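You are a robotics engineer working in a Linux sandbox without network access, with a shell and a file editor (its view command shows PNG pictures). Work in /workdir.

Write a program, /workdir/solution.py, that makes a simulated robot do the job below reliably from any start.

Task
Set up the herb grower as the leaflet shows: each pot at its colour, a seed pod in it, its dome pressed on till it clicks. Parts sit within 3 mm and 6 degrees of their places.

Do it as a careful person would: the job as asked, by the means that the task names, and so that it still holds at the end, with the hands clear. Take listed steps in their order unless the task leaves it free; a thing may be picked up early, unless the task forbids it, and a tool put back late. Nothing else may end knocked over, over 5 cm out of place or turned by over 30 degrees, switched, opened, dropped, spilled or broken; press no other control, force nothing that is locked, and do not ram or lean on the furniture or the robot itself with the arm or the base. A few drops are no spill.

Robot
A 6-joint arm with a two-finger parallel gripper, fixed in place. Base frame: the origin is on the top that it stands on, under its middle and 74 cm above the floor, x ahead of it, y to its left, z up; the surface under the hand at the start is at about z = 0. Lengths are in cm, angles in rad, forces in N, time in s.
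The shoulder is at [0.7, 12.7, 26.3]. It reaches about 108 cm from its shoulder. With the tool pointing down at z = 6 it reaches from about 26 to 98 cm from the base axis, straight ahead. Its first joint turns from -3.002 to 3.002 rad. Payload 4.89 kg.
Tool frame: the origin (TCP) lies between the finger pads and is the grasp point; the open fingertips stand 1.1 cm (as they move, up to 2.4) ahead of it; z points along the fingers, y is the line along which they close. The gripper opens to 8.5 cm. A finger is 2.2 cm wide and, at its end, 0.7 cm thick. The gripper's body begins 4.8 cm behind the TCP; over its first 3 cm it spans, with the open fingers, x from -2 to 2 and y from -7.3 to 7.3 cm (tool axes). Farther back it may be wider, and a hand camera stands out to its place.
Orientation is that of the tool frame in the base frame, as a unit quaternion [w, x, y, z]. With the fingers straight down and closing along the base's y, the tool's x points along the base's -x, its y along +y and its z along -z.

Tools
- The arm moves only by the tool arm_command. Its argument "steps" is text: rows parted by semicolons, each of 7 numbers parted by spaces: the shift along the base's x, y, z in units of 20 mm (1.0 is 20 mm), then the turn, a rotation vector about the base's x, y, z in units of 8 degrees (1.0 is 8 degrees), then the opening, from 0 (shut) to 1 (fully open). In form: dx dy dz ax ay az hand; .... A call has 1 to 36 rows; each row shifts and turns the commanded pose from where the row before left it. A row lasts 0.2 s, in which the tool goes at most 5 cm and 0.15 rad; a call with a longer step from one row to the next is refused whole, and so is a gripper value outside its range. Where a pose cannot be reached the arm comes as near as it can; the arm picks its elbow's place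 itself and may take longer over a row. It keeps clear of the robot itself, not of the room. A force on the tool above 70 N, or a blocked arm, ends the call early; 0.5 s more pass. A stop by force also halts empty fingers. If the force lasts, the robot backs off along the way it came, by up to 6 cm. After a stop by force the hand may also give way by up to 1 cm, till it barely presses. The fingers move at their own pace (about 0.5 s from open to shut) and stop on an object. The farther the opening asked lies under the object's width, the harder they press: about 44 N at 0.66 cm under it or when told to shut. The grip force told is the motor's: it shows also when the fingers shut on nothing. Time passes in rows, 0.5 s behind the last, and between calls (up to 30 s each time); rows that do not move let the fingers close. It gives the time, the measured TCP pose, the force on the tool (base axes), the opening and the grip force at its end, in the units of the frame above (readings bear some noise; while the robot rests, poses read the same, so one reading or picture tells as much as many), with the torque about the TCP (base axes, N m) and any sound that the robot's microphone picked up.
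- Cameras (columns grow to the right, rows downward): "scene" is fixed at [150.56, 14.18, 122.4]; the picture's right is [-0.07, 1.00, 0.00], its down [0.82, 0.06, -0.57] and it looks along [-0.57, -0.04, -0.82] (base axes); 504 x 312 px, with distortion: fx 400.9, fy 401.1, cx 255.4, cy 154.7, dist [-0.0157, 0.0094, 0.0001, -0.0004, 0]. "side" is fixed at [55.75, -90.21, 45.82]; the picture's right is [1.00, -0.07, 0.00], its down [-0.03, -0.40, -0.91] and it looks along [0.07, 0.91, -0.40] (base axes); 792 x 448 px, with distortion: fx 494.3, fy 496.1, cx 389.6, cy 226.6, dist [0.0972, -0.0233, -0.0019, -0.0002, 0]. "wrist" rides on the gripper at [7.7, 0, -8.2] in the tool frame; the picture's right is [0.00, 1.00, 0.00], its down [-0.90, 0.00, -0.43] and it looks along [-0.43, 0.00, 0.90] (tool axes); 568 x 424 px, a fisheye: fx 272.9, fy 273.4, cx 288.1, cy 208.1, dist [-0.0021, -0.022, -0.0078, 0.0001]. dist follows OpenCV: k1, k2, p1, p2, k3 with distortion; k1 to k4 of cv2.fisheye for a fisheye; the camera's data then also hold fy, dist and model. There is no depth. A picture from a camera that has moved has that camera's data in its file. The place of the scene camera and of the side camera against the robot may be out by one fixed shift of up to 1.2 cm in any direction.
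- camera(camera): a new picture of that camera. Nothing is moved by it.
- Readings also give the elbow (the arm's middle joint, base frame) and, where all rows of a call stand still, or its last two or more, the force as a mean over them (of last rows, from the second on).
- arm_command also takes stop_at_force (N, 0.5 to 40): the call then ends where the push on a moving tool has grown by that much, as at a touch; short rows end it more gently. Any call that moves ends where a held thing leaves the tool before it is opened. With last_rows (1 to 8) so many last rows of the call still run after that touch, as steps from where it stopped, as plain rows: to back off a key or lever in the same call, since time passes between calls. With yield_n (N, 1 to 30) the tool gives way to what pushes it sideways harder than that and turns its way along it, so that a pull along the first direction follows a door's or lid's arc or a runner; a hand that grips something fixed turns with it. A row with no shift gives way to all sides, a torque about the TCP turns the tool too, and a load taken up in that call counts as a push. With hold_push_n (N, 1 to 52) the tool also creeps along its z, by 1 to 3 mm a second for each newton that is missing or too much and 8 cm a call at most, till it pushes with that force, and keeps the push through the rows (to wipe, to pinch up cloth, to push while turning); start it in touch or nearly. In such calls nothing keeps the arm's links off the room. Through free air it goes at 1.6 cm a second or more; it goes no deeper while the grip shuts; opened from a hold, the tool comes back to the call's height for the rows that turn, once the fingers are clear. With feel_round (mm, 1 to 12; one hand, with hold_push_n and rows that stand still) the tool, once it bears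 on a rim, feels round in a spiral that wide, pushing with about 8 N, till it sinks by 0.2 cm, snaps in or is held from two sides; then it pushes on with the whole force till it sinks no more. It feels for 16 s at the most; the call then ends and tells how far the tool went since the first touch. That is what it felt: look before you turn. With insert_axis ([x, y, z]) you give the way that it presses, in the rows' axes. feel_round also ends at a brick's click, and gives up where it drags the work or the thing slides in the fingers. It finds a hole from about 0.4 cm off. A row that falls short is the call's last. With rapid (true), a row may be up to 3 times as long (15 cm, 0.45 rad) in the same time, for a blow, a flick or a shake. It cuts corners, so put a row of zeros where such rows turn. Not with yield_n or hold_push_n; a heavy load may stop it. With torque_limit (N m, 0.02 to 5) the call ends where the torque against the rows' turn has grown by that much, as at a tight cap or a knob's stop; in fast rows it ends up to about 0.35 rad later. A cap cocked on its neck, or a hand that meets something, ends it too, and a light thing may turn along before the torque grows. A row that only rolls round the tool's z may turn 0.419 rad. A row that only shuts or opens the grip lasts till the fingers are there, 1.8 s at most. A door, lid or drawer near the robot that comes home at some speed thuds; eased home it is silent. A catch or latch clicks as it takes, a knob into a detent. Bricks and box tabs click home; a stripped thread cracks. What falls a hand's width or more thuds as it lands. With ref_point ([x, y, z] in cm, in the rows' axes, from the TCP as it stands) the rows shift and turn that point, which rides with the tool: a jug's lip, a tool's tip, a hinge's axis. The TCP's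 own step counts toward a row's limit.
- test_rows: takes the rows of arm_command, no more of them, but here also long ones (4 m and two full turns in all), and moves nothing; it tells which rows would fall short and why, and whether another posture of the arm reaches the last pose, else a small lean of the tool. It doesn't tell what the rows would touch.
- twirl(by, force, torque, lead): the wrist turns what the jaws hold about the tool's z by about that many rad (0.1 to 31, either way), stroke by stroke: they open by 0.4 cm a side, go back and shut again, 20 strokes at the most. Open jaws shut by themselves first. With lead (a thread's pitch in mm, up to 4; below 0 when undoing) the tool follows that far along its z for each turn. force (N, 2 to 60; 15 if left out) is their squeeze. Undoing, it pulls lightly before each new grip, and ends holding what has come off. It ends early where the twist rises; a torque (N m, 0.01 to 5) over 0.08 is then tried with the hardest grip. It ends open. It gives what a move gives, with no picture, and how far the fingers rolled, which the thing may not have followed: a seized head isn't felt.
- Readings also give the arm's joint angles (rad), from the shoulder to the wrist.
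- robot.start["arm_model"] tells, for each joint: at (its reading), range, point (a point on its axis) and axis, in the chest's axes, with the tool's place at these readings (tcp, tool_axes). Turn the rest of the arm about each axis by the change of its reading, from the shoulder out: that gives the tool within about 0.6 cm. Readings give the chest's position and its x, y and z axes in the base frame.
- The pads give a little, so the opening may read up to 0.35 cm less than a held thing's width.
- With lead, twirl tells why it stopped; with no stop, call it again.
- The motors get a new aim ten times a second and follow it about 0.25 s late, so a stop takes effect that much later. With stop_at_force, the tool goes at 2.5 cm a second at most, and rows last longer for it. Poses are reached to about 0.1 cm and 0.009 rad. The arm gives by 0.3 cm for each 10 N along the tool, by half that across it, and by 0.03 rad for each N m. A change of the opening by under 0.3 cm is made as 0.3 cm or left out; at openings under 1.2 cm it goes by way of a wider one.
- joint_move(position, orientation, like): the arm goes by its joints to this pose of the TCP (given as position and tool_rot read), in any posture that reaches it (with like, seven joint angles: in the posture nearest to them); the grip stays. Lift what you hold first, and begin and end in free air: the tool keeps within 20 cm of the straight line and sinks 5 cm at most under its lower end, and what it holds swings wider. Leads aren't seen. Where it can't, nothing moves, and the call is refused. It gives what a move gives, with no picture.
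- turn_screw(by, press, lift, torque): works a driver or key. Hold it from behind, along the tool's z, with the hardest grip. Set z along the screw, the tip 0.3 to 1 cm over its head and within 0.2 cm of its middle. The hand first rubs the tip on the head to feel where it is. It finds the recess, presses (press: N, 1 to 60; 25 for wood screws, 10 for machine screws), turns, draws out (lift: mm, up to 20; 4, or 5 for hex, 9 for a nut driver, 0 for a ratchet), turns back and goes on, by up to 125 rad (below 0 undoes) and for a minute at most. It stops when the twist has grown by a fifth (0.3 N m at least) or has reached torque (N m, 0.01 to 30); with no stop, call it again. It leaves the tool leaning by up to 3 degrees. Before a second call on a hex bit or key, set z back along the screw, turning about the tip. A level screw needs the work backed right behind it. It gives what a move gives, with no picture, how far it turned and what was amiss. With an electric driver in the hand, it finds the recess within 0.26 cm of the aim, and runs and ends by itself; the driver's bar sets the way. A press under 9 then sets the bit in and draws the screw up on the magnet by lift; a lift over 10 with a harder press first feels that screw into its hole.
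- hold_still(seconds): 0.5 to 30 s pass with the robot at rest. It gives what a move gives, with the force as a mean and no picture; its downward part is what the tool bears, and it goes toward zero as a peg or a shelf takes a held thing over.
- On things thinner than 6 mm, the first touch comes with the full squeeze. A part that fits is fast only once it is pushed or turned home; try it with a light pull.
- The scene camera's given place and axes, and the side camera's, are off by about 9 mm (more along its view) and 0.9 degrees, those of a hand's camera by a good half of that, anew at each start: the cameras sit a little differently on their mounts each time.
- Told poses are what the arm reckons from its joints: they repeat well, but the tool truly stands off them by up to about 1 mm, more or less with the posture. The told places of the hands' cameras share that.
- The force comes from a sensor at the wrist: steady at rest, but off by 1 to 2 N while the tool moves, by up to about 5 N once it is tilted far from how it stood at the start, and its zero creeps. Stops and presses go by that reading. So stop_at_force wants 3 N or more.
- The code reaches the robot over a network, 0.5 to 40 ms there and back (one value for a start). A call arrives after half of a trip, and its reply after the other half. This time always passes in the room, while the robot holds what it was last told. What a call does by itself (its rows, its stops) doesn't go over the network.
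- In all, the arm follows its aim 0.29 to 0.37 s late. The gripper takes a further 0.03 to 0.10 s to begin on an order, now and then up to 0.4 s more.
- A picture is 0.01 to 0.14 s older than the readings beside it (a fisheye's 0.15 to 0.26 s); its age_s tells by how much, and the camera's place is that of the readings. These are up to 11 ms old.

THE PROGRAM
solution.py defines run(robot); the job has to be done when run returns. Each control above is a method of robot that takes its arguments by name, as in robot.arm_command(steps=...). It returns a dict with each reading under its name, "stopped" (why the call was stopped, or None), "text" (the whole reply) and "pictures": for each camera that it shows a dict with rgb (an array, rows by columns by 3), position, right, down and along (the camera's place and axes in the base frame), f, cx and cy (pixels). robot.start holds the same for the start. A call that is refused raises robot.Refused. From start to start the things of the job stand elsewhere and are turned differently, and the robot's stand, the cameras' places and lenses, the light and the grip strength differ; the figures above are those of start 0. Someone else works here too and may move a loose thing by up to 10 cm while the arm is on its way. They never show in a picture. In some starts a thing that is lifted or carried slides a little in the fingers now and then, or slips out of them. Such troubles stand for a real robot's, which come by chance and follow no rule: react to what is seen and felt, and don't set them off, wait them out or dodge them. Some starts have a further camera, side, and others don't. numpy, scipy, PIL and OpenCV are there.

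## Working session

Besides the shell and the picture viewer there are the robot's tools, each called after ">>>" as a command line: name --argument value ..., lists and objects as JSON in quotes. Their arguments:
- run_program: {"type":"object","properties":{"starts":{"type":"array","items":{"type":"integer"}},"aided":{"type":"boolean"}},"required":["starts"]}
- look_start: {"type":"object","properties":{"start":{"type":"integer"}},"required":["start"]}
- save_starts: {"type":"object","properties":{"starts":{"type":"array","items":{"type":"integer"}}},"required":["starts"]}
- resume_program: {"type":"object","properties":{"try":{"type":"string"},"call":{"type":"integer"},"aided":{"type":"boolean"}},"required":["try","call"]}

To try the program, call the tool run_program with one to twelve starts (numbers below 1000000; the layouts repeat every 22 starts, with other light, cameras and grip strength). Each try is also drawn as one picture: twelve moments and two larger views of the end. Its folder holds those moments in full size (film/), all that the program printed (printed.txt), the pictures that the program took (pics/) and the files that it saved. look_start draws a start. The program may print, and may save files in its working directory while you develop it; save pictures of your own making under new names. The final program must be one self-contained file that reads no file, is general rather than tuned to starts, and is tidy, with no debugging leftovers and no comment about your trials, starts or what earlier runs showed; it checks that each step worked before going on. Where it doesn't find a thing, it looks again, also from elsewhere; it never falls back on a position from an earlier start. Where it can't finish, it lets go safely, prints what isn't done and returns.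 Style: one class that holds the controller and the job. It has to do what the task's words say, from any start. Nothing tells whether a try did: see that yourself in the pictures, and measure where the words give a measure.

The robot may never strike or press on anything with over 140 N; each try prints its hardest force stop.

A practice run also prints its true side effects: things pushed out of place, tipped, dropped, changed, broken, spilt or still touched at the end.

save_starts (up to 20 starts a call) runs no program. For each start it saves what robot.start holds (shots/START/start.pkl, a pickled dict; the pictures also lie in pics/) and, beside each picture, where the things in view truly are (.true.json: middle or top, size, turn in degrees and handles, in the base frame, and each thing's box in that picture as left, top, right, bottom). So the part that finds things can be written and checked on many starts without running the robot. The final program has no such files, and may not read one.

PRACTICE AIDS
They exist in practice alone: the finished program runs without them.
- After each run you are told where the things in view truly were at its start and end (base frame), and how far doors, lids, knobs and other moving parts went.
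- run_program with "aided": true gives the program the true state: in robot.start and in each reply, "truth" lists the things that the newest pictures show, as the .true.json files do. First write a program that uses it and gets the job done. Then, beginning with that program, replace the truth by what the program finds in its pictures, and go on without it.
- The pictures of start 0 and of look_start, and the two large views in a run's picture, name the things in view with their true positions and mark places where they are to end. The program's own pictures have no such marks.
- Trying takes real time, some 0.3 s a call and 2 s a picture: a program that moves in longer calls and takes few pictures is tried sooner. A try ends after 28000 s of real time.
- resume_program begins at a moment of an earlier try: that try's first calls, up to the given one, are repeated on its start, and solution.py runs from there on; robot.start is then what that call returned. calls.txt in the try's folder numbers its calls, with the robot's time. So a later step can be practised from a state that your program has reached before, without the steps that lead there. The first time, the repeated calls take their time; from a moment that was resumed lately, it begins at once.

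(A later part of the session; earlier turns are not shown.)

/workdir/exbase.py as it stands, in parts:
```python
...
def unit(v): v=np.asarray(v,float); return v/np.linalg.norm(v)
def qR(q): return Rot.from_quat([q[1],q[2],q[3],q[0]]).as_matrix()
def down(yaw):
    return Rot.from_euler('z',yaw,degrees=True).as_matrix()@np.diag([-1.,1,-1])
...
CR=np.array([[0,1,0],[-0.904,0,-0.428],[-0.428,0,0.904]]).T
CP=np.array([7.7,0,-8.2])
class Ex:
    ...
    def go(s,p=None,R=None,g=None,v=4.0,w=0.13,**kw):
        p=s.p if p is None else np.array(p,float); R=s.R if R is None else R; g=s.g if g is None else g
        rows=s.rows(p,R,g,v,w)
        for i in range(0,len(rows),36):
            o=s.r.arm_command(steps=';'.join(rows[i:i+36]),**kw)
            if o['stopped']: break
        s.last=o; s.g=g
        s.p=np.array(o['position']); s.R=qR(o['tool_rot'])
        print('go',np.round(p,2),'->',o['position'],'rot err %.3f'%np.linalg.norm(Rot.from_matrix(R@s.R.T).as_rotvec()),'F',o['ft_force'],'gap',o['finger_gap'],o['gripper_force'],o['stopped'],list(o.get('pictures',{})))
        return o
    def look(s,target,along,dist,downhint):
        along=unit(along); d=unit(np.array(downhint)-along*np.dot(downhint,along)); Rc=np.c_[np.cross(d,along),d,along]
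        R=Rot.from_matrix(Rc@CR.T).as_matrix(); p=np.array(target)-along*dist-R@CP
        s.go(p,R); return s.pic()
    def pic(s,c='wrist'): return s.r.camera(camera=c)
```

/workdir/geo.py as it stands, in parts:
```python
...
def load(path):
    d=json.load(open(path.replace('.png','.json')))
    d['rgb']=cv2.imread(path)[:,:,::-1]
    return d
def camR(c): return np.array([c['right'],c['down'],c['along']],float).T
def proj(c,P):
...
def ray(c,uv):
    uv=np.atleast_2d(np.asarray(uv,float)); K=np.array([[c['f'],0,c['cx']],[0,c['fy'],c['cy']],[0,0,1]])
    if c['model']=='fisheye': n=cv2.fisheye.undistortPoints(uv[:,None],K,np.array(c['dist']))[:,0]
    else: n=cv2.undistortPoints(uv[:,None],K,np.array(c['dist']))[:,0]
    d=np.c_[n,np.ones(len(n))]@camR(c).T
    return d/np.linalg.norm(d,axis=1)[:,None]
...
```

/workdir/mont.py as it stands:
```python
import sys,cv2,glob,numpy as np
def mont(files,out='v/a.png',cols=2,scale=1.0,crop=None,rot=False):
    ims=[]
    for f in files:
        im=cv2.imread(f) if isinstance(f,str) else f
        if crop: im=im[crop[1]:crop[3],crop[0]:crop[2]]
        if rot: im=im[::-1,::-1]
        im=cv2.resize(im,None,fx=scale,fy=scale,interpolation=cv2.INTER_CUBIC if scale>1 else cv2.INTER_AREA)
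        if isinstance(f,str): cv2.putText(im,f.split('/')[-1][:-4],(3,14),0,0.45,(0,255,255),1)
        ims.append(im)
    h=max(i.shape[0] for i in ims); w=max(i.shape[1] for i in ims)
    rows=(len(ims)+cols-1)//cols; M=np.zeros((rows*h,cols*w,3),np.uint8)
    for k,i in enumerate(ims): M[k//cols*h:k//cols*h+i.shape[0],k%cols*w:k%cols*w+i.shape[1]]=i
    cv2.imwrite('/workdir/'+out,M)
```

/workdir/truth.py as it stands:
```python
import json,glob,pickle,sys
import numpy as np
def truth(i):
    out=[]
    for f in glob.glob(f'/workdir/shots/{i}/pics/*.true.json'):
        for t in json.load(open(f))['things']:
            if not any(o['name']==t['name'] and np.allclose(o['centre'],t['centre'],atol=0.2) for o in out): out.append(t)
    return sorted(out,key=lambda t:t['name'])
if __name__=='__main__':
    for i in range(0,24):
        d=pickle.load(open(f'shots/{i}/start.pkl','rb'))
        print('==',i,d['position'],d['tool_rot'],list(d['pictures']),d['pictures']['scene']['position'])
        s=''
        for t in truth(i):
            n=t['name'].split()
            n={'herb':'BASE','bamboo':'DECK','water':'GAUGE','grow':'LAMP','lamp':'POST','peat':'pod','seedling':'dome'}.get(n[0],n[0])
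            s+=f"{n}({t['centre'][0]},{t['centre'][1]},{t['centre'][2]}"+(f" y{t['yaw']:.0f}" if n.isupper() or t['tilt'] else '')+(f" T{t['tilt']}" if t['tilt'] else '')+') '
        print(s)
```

View /workdir/v/a.png

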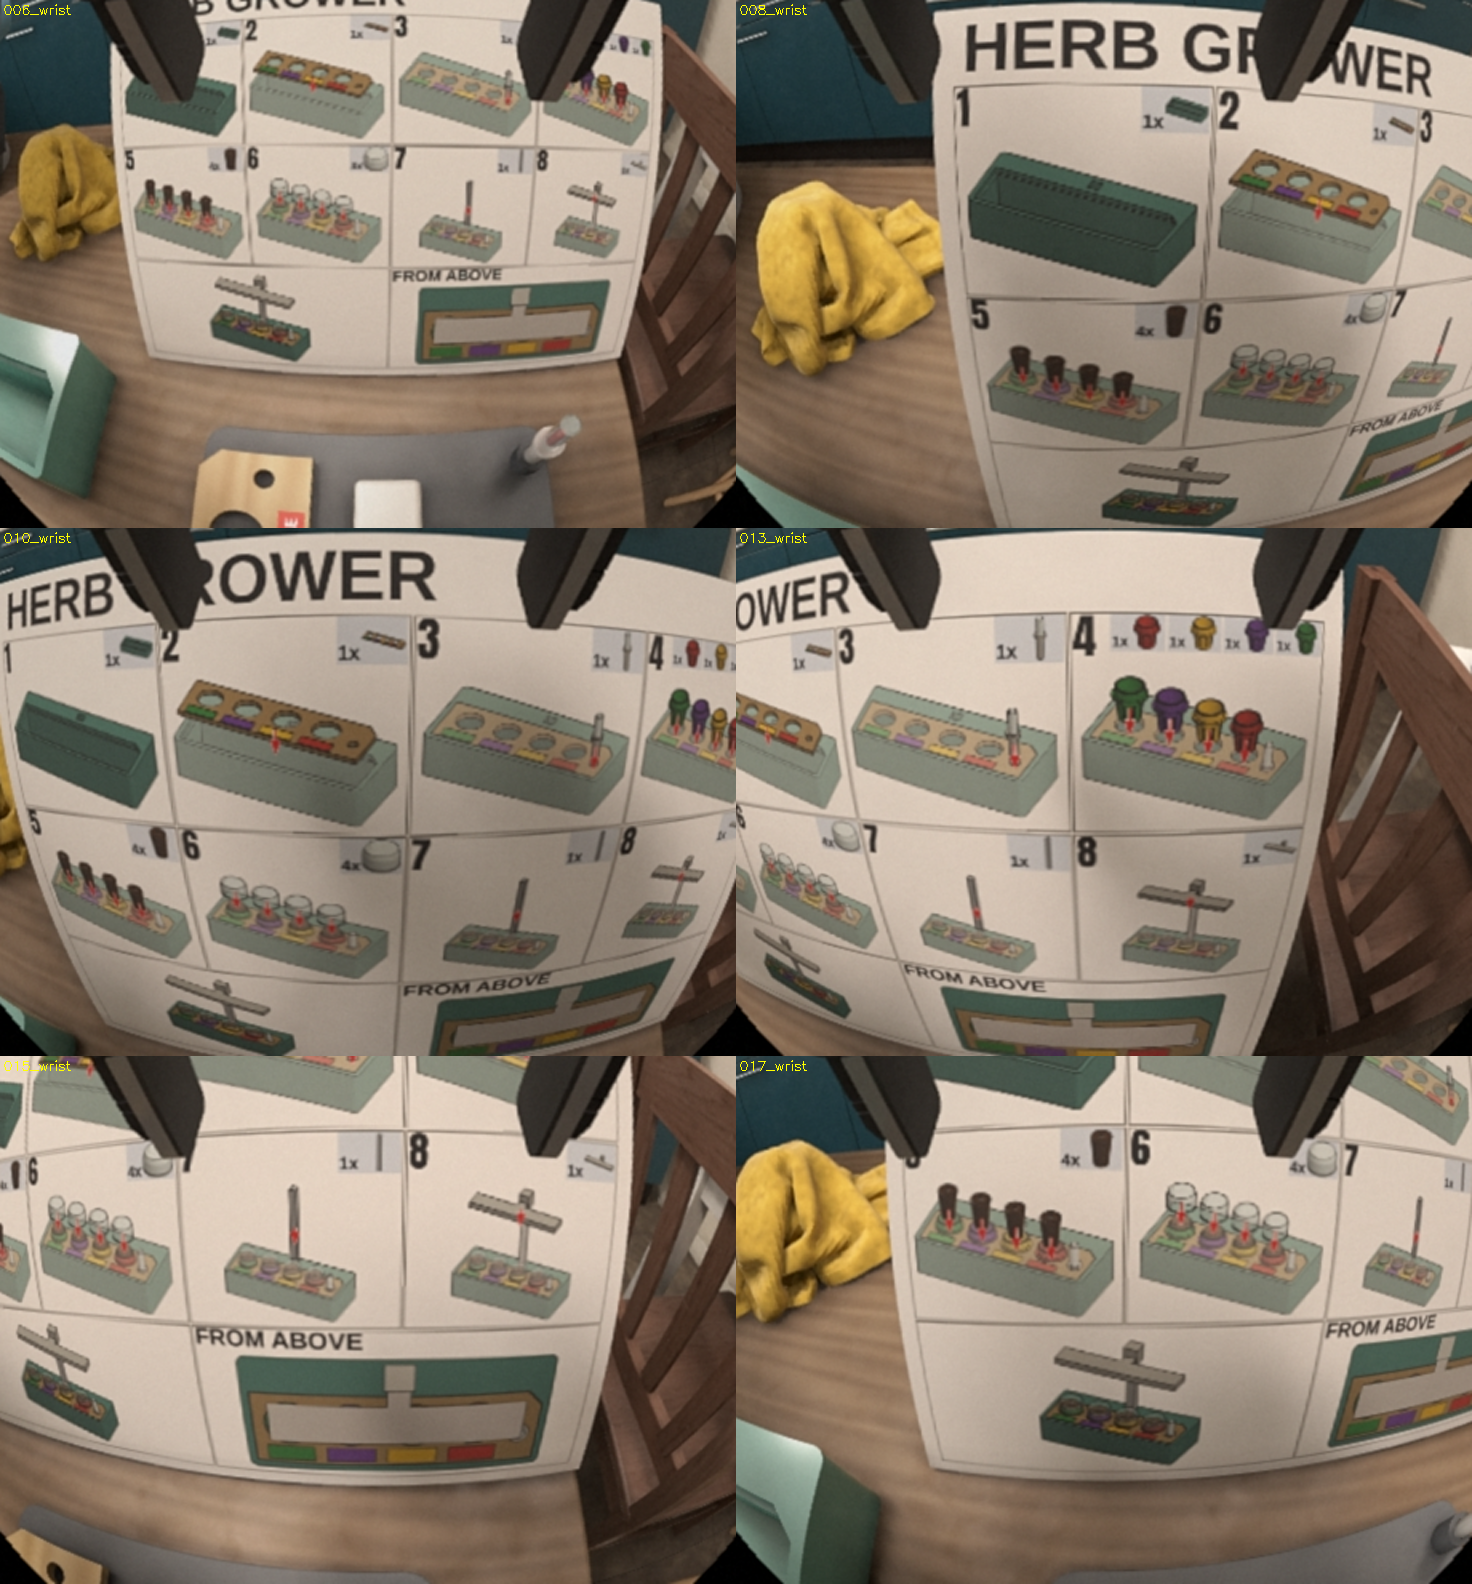

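View /workdir/v/b.png

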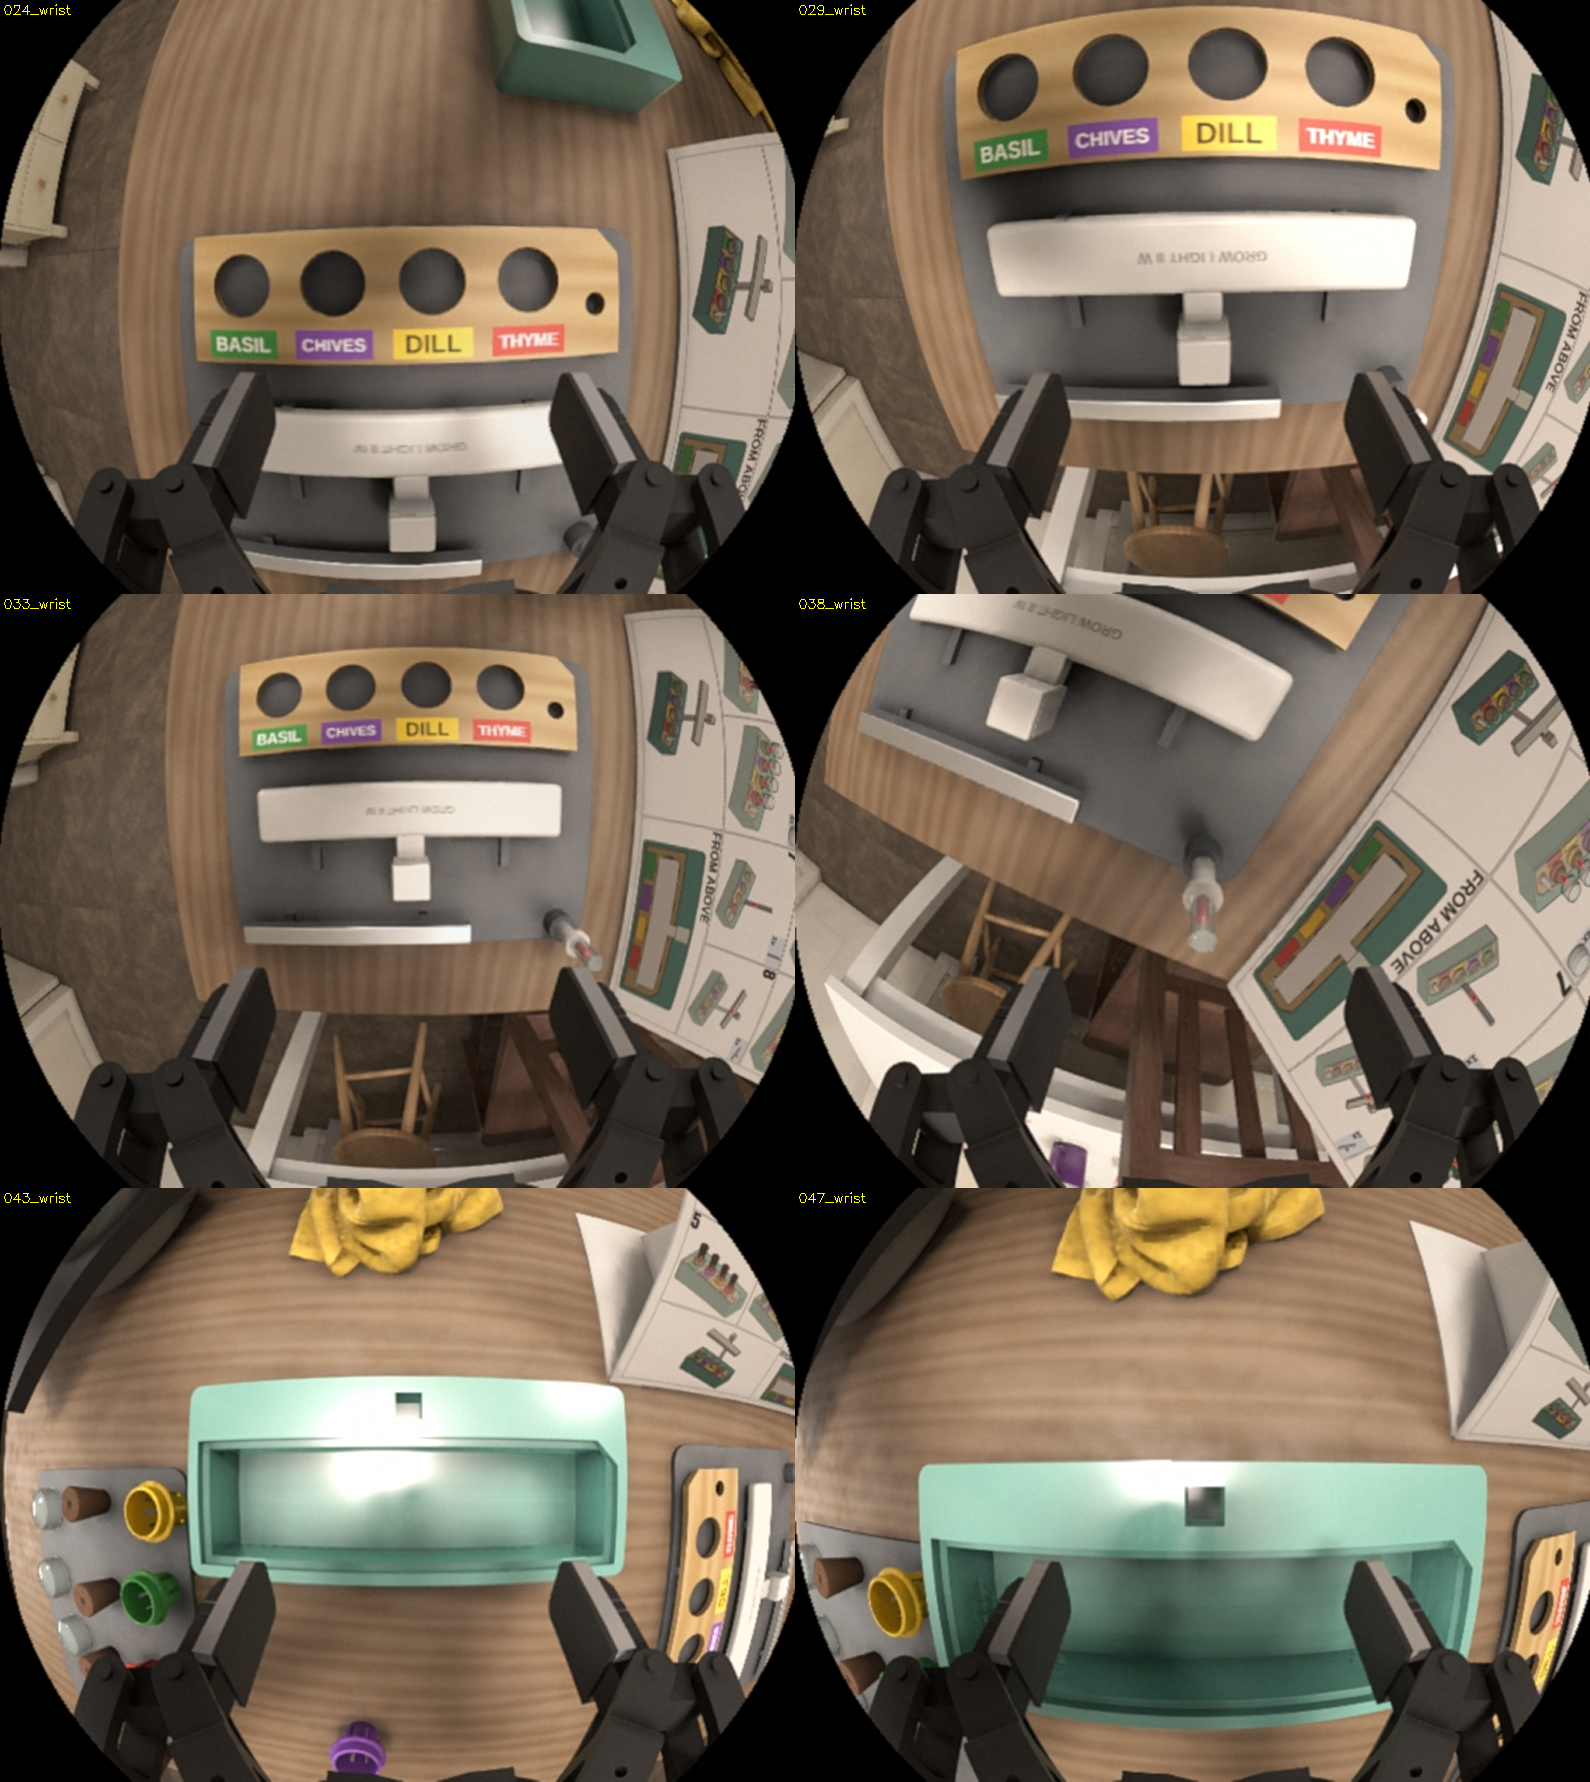

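View /workdir/v/c.png

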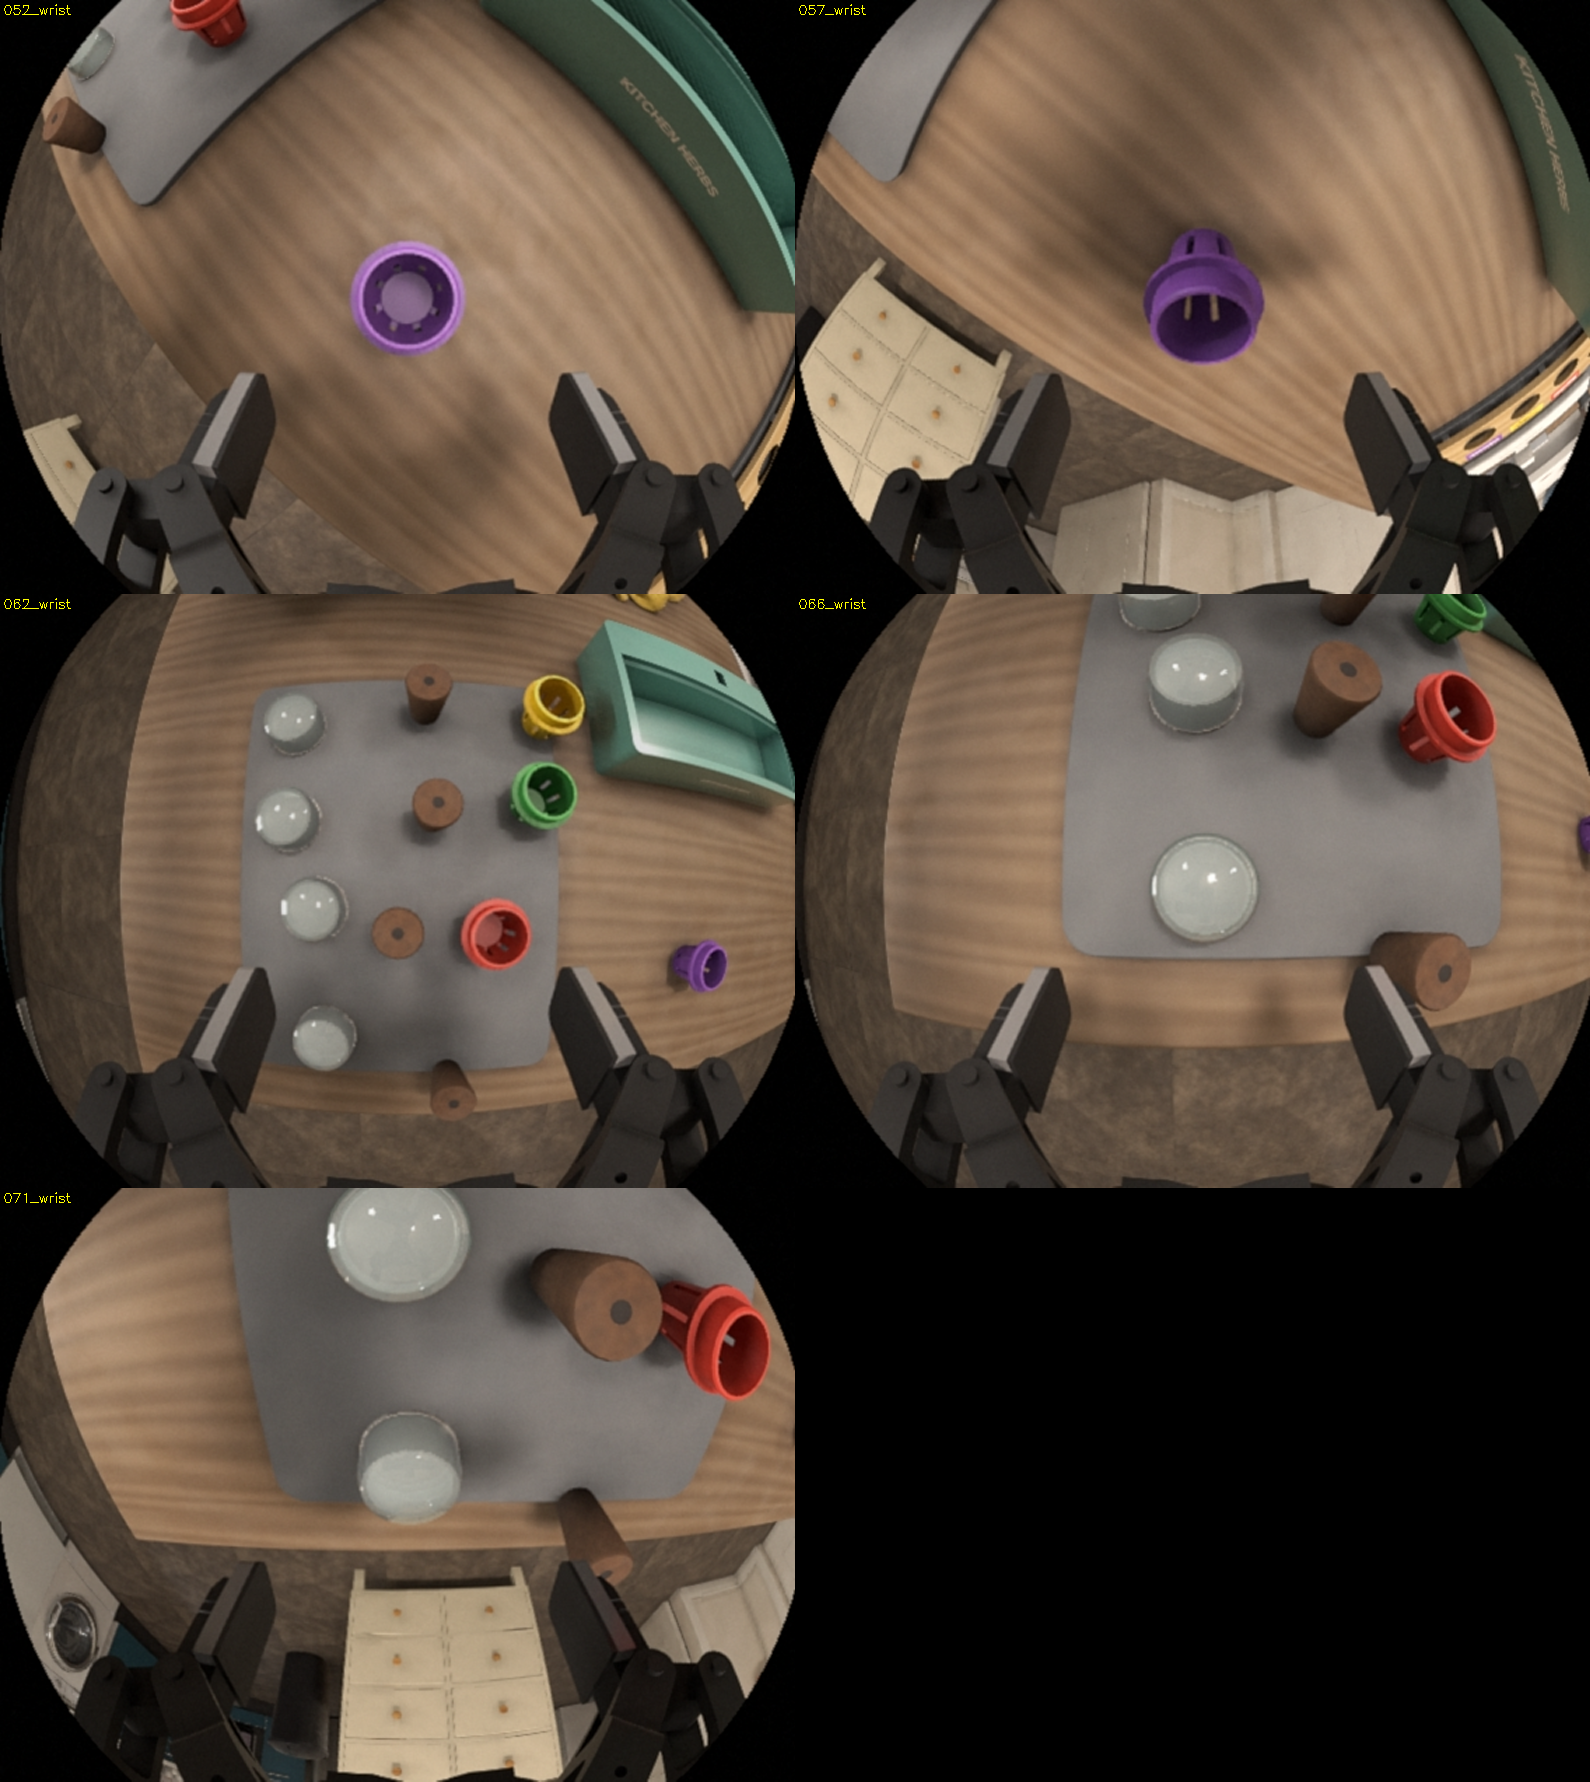

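```bash
cd /workdir
cat > ba.py <<'EOF'
from geo import *
import glob,sys,itertools
from scipy.optimize import least_squares
def corrected(c,x):
    R=camR(c); d=dict(c); d['position']=np.array(c['position'])+R@x[:3]
    R2=R@Rot.from_rotvec(x[3:]).as_matrix(); d['right'],d['down'],d['along']=R2.T; return d
def calib(files):
    cs=[load(f) for f in files]; sift=cv2.SIFT_create(contrastThreshold=0.02); F=[]
    for c in cs:
        g=cv2.cvtColor(np.ascontiguousarray(c['rgb']),cv2.COLOR_RGB2GRAY); m=np.zeros_like(g); cv2.circle(m,(288,208),265,255,-1); m[255:,:215]=0; m[255:,375:]=0; m[400:]=0
        k,d=sift.detectAndCompute(g,m); uv=np.array([p.pt for p in k])-0.25
        F.append((ray(c,uv)@camR(c),d))
    M=[]
    for i,j in itertools.combinations(range(len(cs)),2):
        if np.linalg.norm(np.array(cs[i]['position'])-cs[j]['position'])<3: continue
        mm=cv2.BFMatcher().knnMatch(F[i][1],F[j][1],k=2); g=[a for a,b in mm if a.distance<0.7*b.distance]
        if len(g)>8: M.append((i,j,F[i][0][[a.queryIdx for a in g]],F[j][0][[a.trainIdx for a in g]]))
    def res(x):
        cc=[corrected(c,x) for c in cs]; out=[]
        for i,j,a,b in M:
            a=a@camR(cc[i]).T; b=b@camR(cc[j]).T; t=cc[j]['position']-cc[i]['position']
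            e=np.einsum('ij,ij->i',np.cross(a,b),t[None]+0*a); s=np.sqrt((np.cross(a,t)**2).sum(1)+(np.cross(b,t)**2).sum(1))
            out.append(273*e/s)
        return np.concatenate(out)
    x=np.zeros(6)
    for s in (4,1,0.4): r=least_squares(res,x,loss='cauchy',f_scale=s,x_scale=[1,1,1,.02,.02,.02]); x=r.x
    e=res(x); print(len(e),np.median(abs(res(x*0))),np.median(abs(e)),x.round(4),np.sqrt(np.diag(np.linalg.inv(r.jac.T@r.jac)))*0.4)
    return x
if __name__=='__main__':
    x=calib(sorted(glob.glob(sys.argv[1]+'/pics/*wrist.png'))); np.save(sys.argv[1]+'/cal.npy',x)
EOF
python3 ba.py runs/005_start2
python3 - <<'EOF'
from ba import *
from mont import mont
x=np.load('runs/005_start2/cal.npy')
def ortho(c,o,yaw,z,W,H,s):
    u,v=np.meshgrid((np.arange(int(W*s))+.5)/s-W/2,H/2-(np.arange(int(H*s))+.5)/s); a=np.radians(yaw)
    P=np.stack([o[0]+u*np.cos(a)-v*np.sin(a),o[1]+u*np.sin(a)+v*np.cos(a),z+0*u],-1)
    uv=proj(c,P.reshape(-1,3)).reshape(*u.shape,2).astype(np.float32)
    im=cv2.remap(np.ascontiguousarray(c['rgb'][:,:,::-1]),uv[...,0],uv[...,1],cv2.INTER_CUBIC)
    for k in range(-int(W/2),int(W/2)+1):
        for l in range(-int(H/2),int(H/2)+1): cv2.circle(im,(int((k+W/2)*s),int((H/2-l)*s)),2 if (k%5==0 and l%5==0) else 1,(255,0,0),-1)
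    return im
L=lambda n: corrected(load(f'runs/005_start2/pics/{n}_wrist.png'),x)
mont([ortho(L('024'),(79.1,14.1),136,2.4,32,10,45),ortho(L('043'),(48.8,2.1),45,7,32,15,45),ortho(L('029'),(87.1,22.4),-44,3.2,32,11,45)],cols=1)
EOF
```

```text
5217 14.34637733955267 13.90885728535996 [-0.2345 -0.3001  1.5843  0.0089 -0.0053  0.0028] [0.0266827  0.02713099 0.03866543 0.00047858 0.00056661 0.00027633]
```

View /workdir/v/a.png

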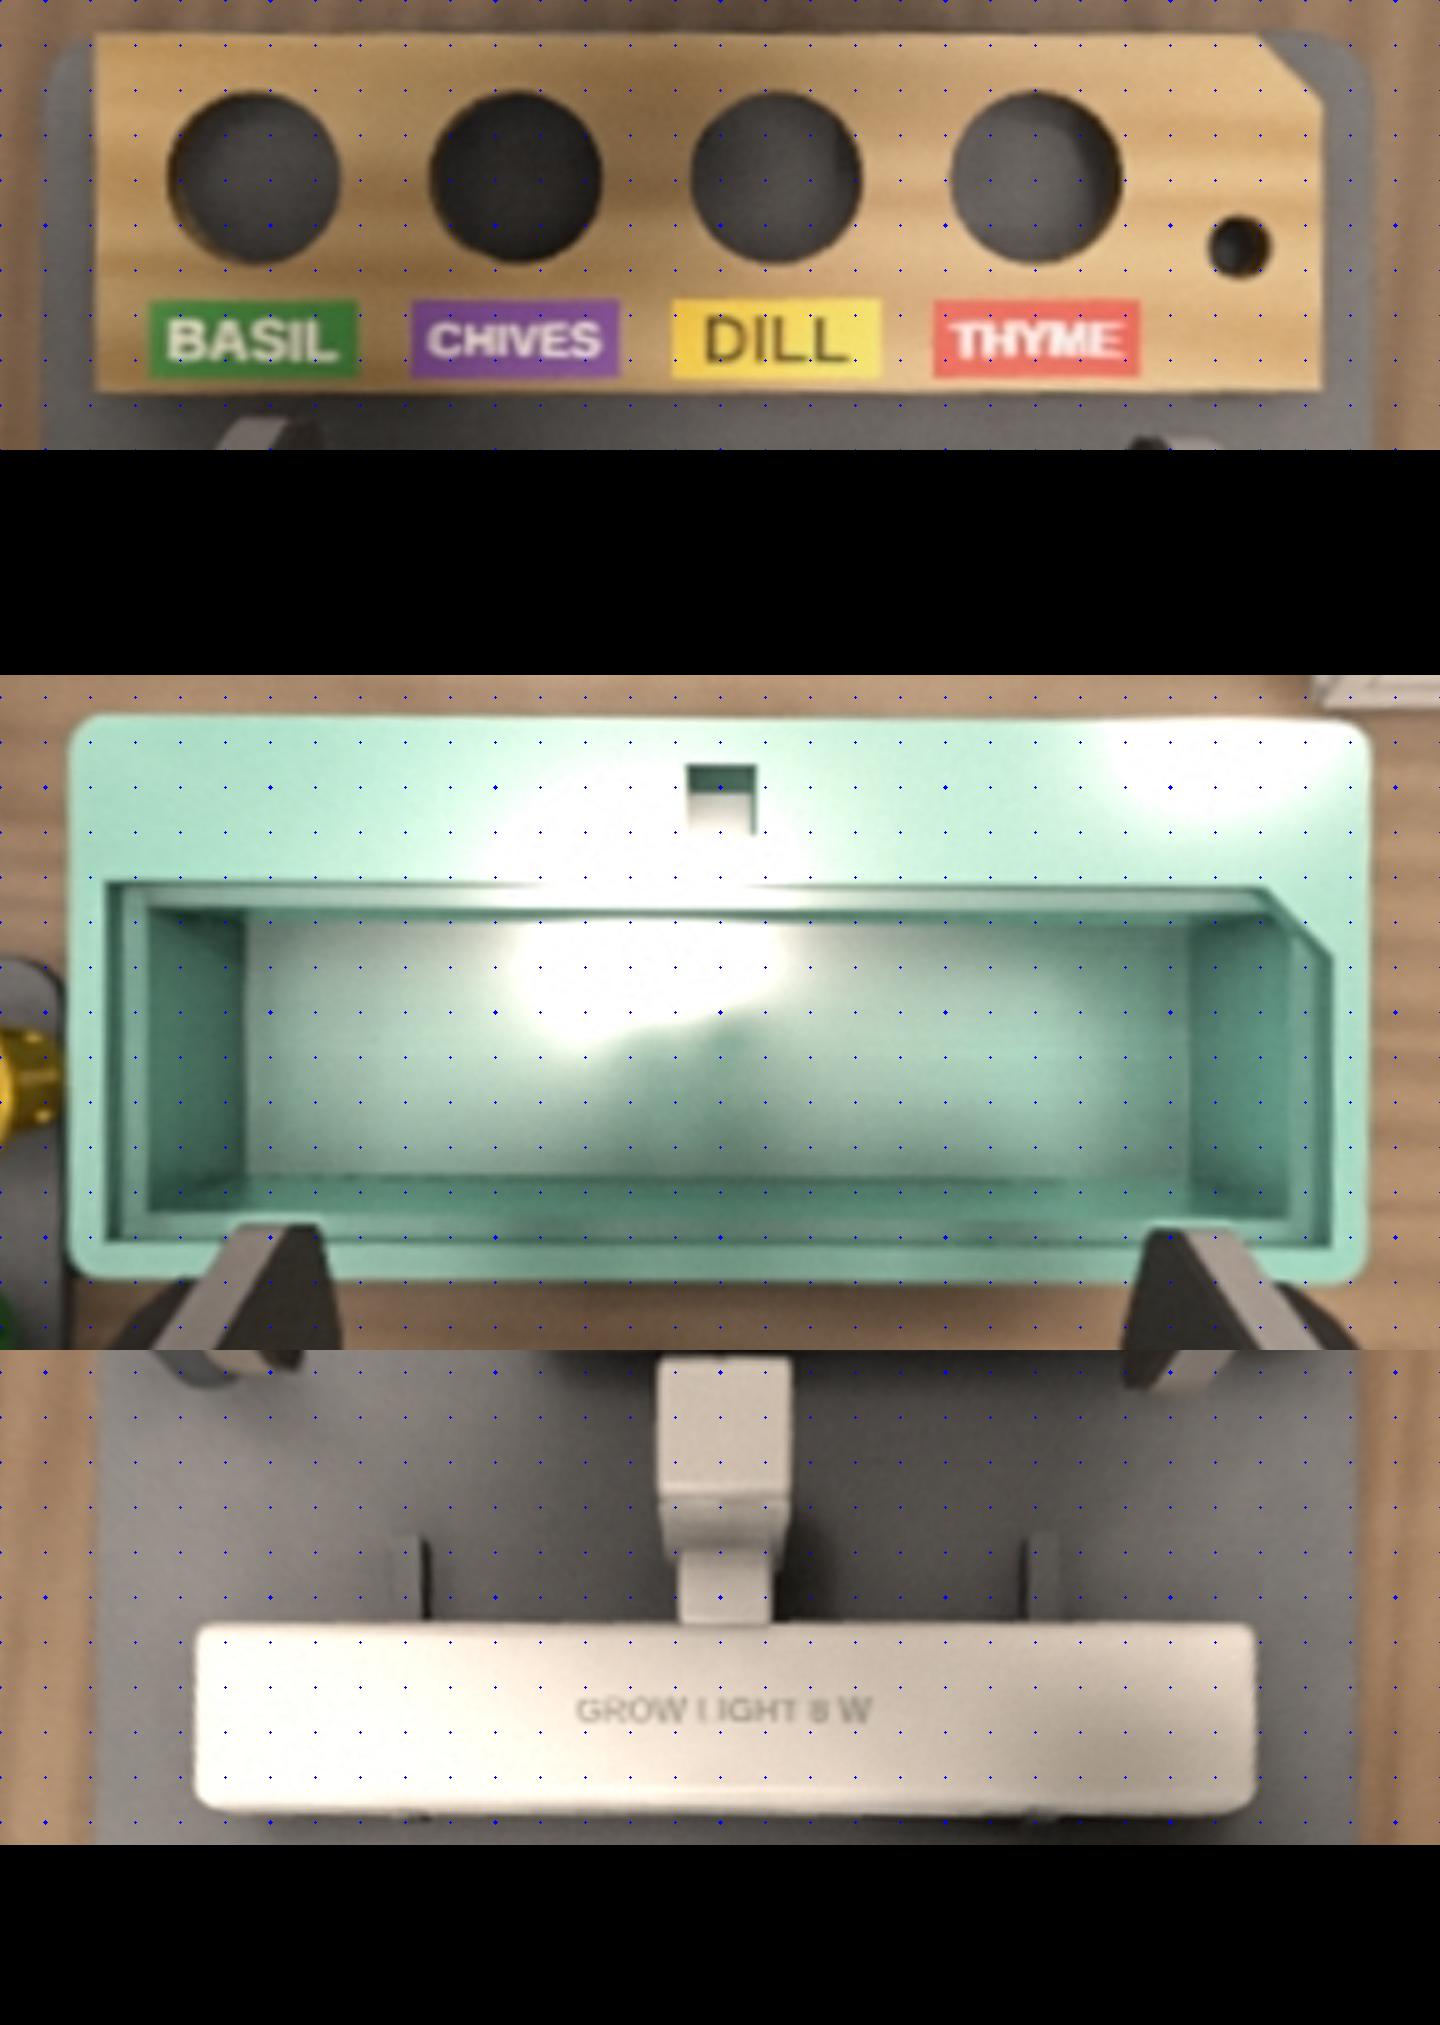

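```bash
cd /workdir && python3 - <<'EOF'
s=open('exbase.py').read()
s=s.replace("    def pic(s,c='wrist'): return s.r.camera(camera=c)","    def pic(s,c='wrist'):\n        o=s.r.hold_still(seconds=0.5); s.p=np.array(o['position']); s.R=qR(o['tool_rot']); return s.r.camera(camera=c)")
s=s.replace("        print('go',","        if s.verbose: print('go',").replace("s.g=1.0","s.g=1.0; s.verbose=False")
s+='''    def view(s,t,al,d,h,zs=25):
        s.go([s.p[0],s.p[1],max(zs,s.p[2])])
        al=unit(al); dd=unit(np.array(h)-al*np.dot(h,al)); Rc=np.c_[np.cross(dd,al),dd,al]; R=Rot.from_matrix(Rc@CR.T).as_matrix(); p=np.array(t)-al*d-R@CP
        s.go([p[0],p[1],max(zs,p[2])],R)
        return s.look(t,al,d,h)
'''
open('exbase.py','w').write(s)
EOF
cat > ex1.py <<'EOF'
def run(robot):
    e=Ex(robot)
    e.go([50,-5,30],down(0))
    def row(s,n=1,**k):
        o=robot.arm_command(steps=';'.join([s]*n),**k); print(s,n,o['time'],o['position'],o['tool_rot'],o['finger_gap'],o['stopped']); return o
    row('0 0 0 0 0 0 1'); row('0 0 0 0 0 0 1')
    for k in range(4): row('0.025 0 0 0 0 0 1')
    for k in range(3): row('-0.025 0 0 0 0 0 1')
    for k in range(3): row('0 0 0 0 0.02 0 1')
    for k in range(2):
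        row('1 0 0 0 0 0 1',3); row('0 0 0 0 0 0 1'); row('-1 0 0 0 0 0 1',3); row('0 0 0 0 0 0 1')
    print(robot.test_rows(steps='30 0 0 0 0 0 1'))
    print(robot.test_rows(steps='1 0 0 0 0 0 1;-15 0 -12 0 0 0 1'))
    e.pic()
    for g in (0.8,0.6,0.4,0.2,0):
        row('0 0 0 0 0 0 %g'%g); e.pic()
    e.g=0; e.go([55,-45,15],down(0)); e.pic('side'); e.go(g=0.5); e.pic('side'); e.go(g=1); e.pic('side')
    e.go([55,-45,15],down(90));e.pic('side'); e.go(g=0.5); e.pic('side'); e.go(g=0); e.pic('side'); e.go(g=1)
    B=(48.8,2.1,7)
    for a,ti,d in [(-135,0.4,24),(-90,0,26),(-45,0.5,22),(0,0.1,25),(45,0.5,24),(90,0.2,25),(135,0.5,22)]:
        c,s=np.cos(np.radians(a)),np.sin(np.radians(a))
        e.view(B,(c*ti,s*ti,-1),d,(c,s,0),30)
    for t,al,d,h in [((79.1,14.1,2),(0.3,0.3,-1),18,(1,1,0)),((79.1,14.1,2),(0.8,0.8,-1),20,(1,1,0)),((87.1,22.4,3),(0.6,0.6,-1),18,(1,1,0)),((88,24,3),(0,0.9,-1),20,(0,1,0)),((89,23,3),(0.9,-0.5,-1),20,(1,-0.6,0)),((83,37.7,7),(0.3,0.8,-1),19,(0.4,1,0)),((83,37.7,7),(1.2,1.3,-1),17,(1,1,0)),((83,37.7,7),(0.5,0.1,-1),18,(1,0.2,0))]:
        e.view(t,al,d,h)
    e.go([e.p[0],e.p[1],25])
EOF
cat exbase.py ex1.py > solution.py
```

```text
(no output)
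```

>>> run_program --starts '[2]'

```text
start 2: the program ran to its end; ended at 138 s after 135 calls; force stops 0; side effects: none; picture: runs/006_start2/film.png
truly, at the start (base frame, cm): herb grower base middle [48.8, 2.1, 3.5], turned 45.0 degrees; bamboo deck middle [79.1, 14.1, 2.0], turned 136.0 degrees; water gauge middle [83.0, 37.7, 5.4], turned -134.0 degrees; green net pot middle [40.2, -20.4, 3.4], turned -125.0 degrees; peat seed pod middle [35.5, -26.7, 3.5], turned 65.0 degrees; purple net pot middle [62.5, -17.6, 2.6], turned -116.0 degrees; peat seed pod middle [51.1, -40.4, 3.5], turned -44.0 degrees; yellow net pot middle [36.1, -14.1, 3.4], turned -172.0 degrees; peat seed pod middle [28.9, -20.7, 3.5], turned 61.0 degrees; red net pot middle [44.6, -29.9, 3.4], turned 130.0 degrees; peat seed pod middle [39.6, -34.4, 3.5], turned -135.0 degrees; lamp post middle [96.3, 24.9, 2.4], turned 46.0 degrees; grow lamp middle [87.1, 22.4, 3.4], turned -44.0 degrees; seedling dome middle [27.9, -34.6, 2.5], turned -135.0 degrees; seedling dome middle [41.8, -44.9, 2.5], turned 98.0 degrees; seedling dome middle [22.3, -28.9, 2.5], turned -135.0 degrees
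truly, at the end (base frame, cm): herb grower base middle [48.8, 2.1, 3.5], turned 45.0 degrees; bamboo deck middle [79.1, 14.1, 2.0], turned 136.0 degrees; water gauge middle [83.0, 37.7, 5.4], turned -134.0 degrees; green net pot middle [40.2, -20.4, 3.4], turned -125.0 degrees; peat seed pod middle [35.5, -26.7, 3.5], turned 65.0 degrees; purple net pot middle [62.5, -17.6, 2.6], turned -116.0 degrees; peat seed pod middle [51.1, -40.4, 3.5], turned -44.0 degrees; yellow net pot middle [36.1, -14.1, 3.4], turned -172.0 degrees; peat seed pod middle [28.9, -20.7, 3.5], turned 61.0 degrees; red net pot middle [44.6, -29.9, 3.4], turned 130.0 degrees; peat seed pod middle [39.6, -34.4, 3.5], turned -135.0 degrees; lamp post middle [96.3, 24.9, 2.4], turned 46.0 degrees; grow lamp middle [87.1, 22.4, 3.4], turned -44.0 degrees; seedling dome middle [27.9, -34.6, 2.5], turned -135.0 degrees; seedling dome middle [41.8, -44.9, 2.5], turned 98.0 degrees; seedling dome middle [22.3, -28.9, 2.5], turned -135.0 degrees
.0 [50.16, -4.97, 29.95] [0.0, 0.0, 1.0, 0.0] 8.53 None
0.025 0 0 0 0 0 1 1 6.8 [50.24, -4.96, 29.94] [0.0, 0.0, 1.0, 0.0] 8.53 None
-0.025 0 0 0 0 0 1 1 7.7 [50.15, -5.0, 29.95] [0.0, 0.0, 1.0, 0.0] 8.53 None
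-0.025 0 0 0 0 0 1 1 8.5 [50.15, -5.0, 29.95] [0.0, 0.0, 1.0, 0.0] 8.53 None
-0.025 0 0 0 0 0 1 1 9.3 [50.04, -5.03, 29.94] [0.0, 0.0, 1.0, 0.0] 8.53 None
0 0 0 0 0.02 0 1 1 10.1 [50.04, -5.03, 29.94] [0.0, 0.0, 1.0, 0.0] 8.53 None
0 0 0 0 0.02 0 1 1 10.9 [50.04, -5.03, 29.94] [0.0, 0.0, 1.0, 0.0] 8.53 None
0 0 0 0 0.02 0 1 1 11.7 [50.05, -5.03, 29.94] [-0.004, 0.0, 1.0, -0.002] 8.53 None
1 0 0 0 0 0 1 3 12.9 [56.12, -5.03, 29.98] [-0.005, 0.0, 1.0, -0.002] 8.53 None
0 0 0 0 0 0 1 1 13.7 [56.11, -5.01, 29.96] [-0.004, 0.0, 1.0, -0.002] 8.53 None
-1 0 0 0 0 0 1 3 14.9 [50.07, -5.04, 29.99] [-0.003, 0.0, 1.0, -0.002] 8.53 None
0 0 0 0 0 0 1 1 15.7 [50.09, -5.03, 29.99] [-0.004, 0.0, 1.0, -0.002] 8.53 None
1 0 0 0 0 0 1 3 16.9 [56.07, -4.99, 29.94] [-0.005, 0.0, 1.0, -0.002] 8.53 None
0 0 0 0 0 0 1 1 17.7 [56.04, -5.0, 29.95] [-0.004, 0.0, 1.0, -0.002] 8.53 None
-1 0 0 0 0 0 1 3 18.9 [50.08, -5.03, 29.98] [-0.003, 0.0, 1.0, -0.001] 8.53 None
0 0 0 0 0 0 1 1 19.7 [50.1, -5.01, 29.98] [-0.004, 0.0, 1.0, -0.002] 8.53 None
{'stopped': None, 'text': 'would fall short: row 1 (row 1: joint 3 at its end (1 is at the shoulder); short by 16.4 cm and 0.0 rad; no clear posture reaches the last pose from here)', 'would fall short': 'row 1 (row 1: joint 3 at its end (1 is at the shoulder); short by 16.4 cm and 0.0 rad; no clear posture reaches the last pose from here)', 'pictures': {}}
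{'stopped': None, 'text': "would fall short: row 2 (row 2: the arm would meet the robot's body; short by 10.7 cm and 0.0 rad; no clear posture reaches the last pose from here; it does with the tool turned by [0.0, 0.262, 0.0] rad about the base axes)", 'would fall short': "row 2 (row 2: the arm would meet the robot's body; short by 10.7 cm and 0.0 rad; no clear posture reaches the last pose from here; it does with the tool turned by [0.0, 0.262, 0.0] rad about the base axes)", 'pictures': {}}
0 0 0 0 0 0 0.8 1 21.8 [50.1, -5.01, 29.98] [-0.004, 0.0, 1.0, -0.002] 6.8 None
0 0 0 0 0 0 0.6 1 23.8 [50.1, -5.01, 29.98] [-0.004, 0.0, 1.0, -0.002] 5.12 None
0 0 0 0 0 0 0.4 1 25.8 [50.1, -5.01, 29.97] [-0.004, 0.0, 1.0, -0.002] 3.4 None
0 0 0 0 0 0 0.2 1 27.9 [50.1, -5.01, 29.97] [-0.004, 0.0, 1.0, -0.002] 1.72 None
0 0 0 0 0 0 0 1 29.9 [50.1, -5.01, 29.97] [-0.004, 0.0, 1.0, -0.002] 0.0 None
```

```bash
cd /workdir && head -5 runs/006_start2/printed.txt | cut -c1-150; python3 -c "
from mont import *
f=sorted(glob.glob('runs/006_start2/pics/*wrist.png'))[1:]
s=sorted(glob.glob('runs/006_start2/pics/*side.png'))[1:]
print([x.split('/')[-1][:3] for x in f],len(s))
mont(f[:6],'v/a.png',3,1.0,(30,220,540,424))
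mont(s,'v/b.png',3,1.4,(200,0,560,300))
mont(f[15:21],'v/c.png',2,1.9,(80,30,500,300))
"
```

```text
0 0 0 0 0 0 1 1 2.8 [50.05, -5.02, 29.98] [0.0, 0.0, 1.0, 0.0] 8.53 None
0 0 0 0 0 0 1 1 3.6 [50.05, -5.02, 29.98] [0.0, 0.0, 1.0, 0.0] 8.53 None
0.025 0 0 0 0 0 1 1 4.4 [50.05, -5.02, 29.98] [0.0, 0.0, 1.0, 0.0] 8.53 None
0.025 0 0 0 0 0 1 1 5.2 [50.16, -4.97, 29.95] [0.0, 0.0, 1.0, 0.0] 8.53 None
0.025 0 0 0 0 0 1 1 6.0 [50.16, -4.97, 29.95] [0.0, 0.0, 1.0, 0.0] 8.53 None
['028', '032', '035', '038', '042', '045', '074', '079', '085', '091', '097', '103', '109', '115', '121', '127', '133', '139', '145', '151', '156'] 6
```

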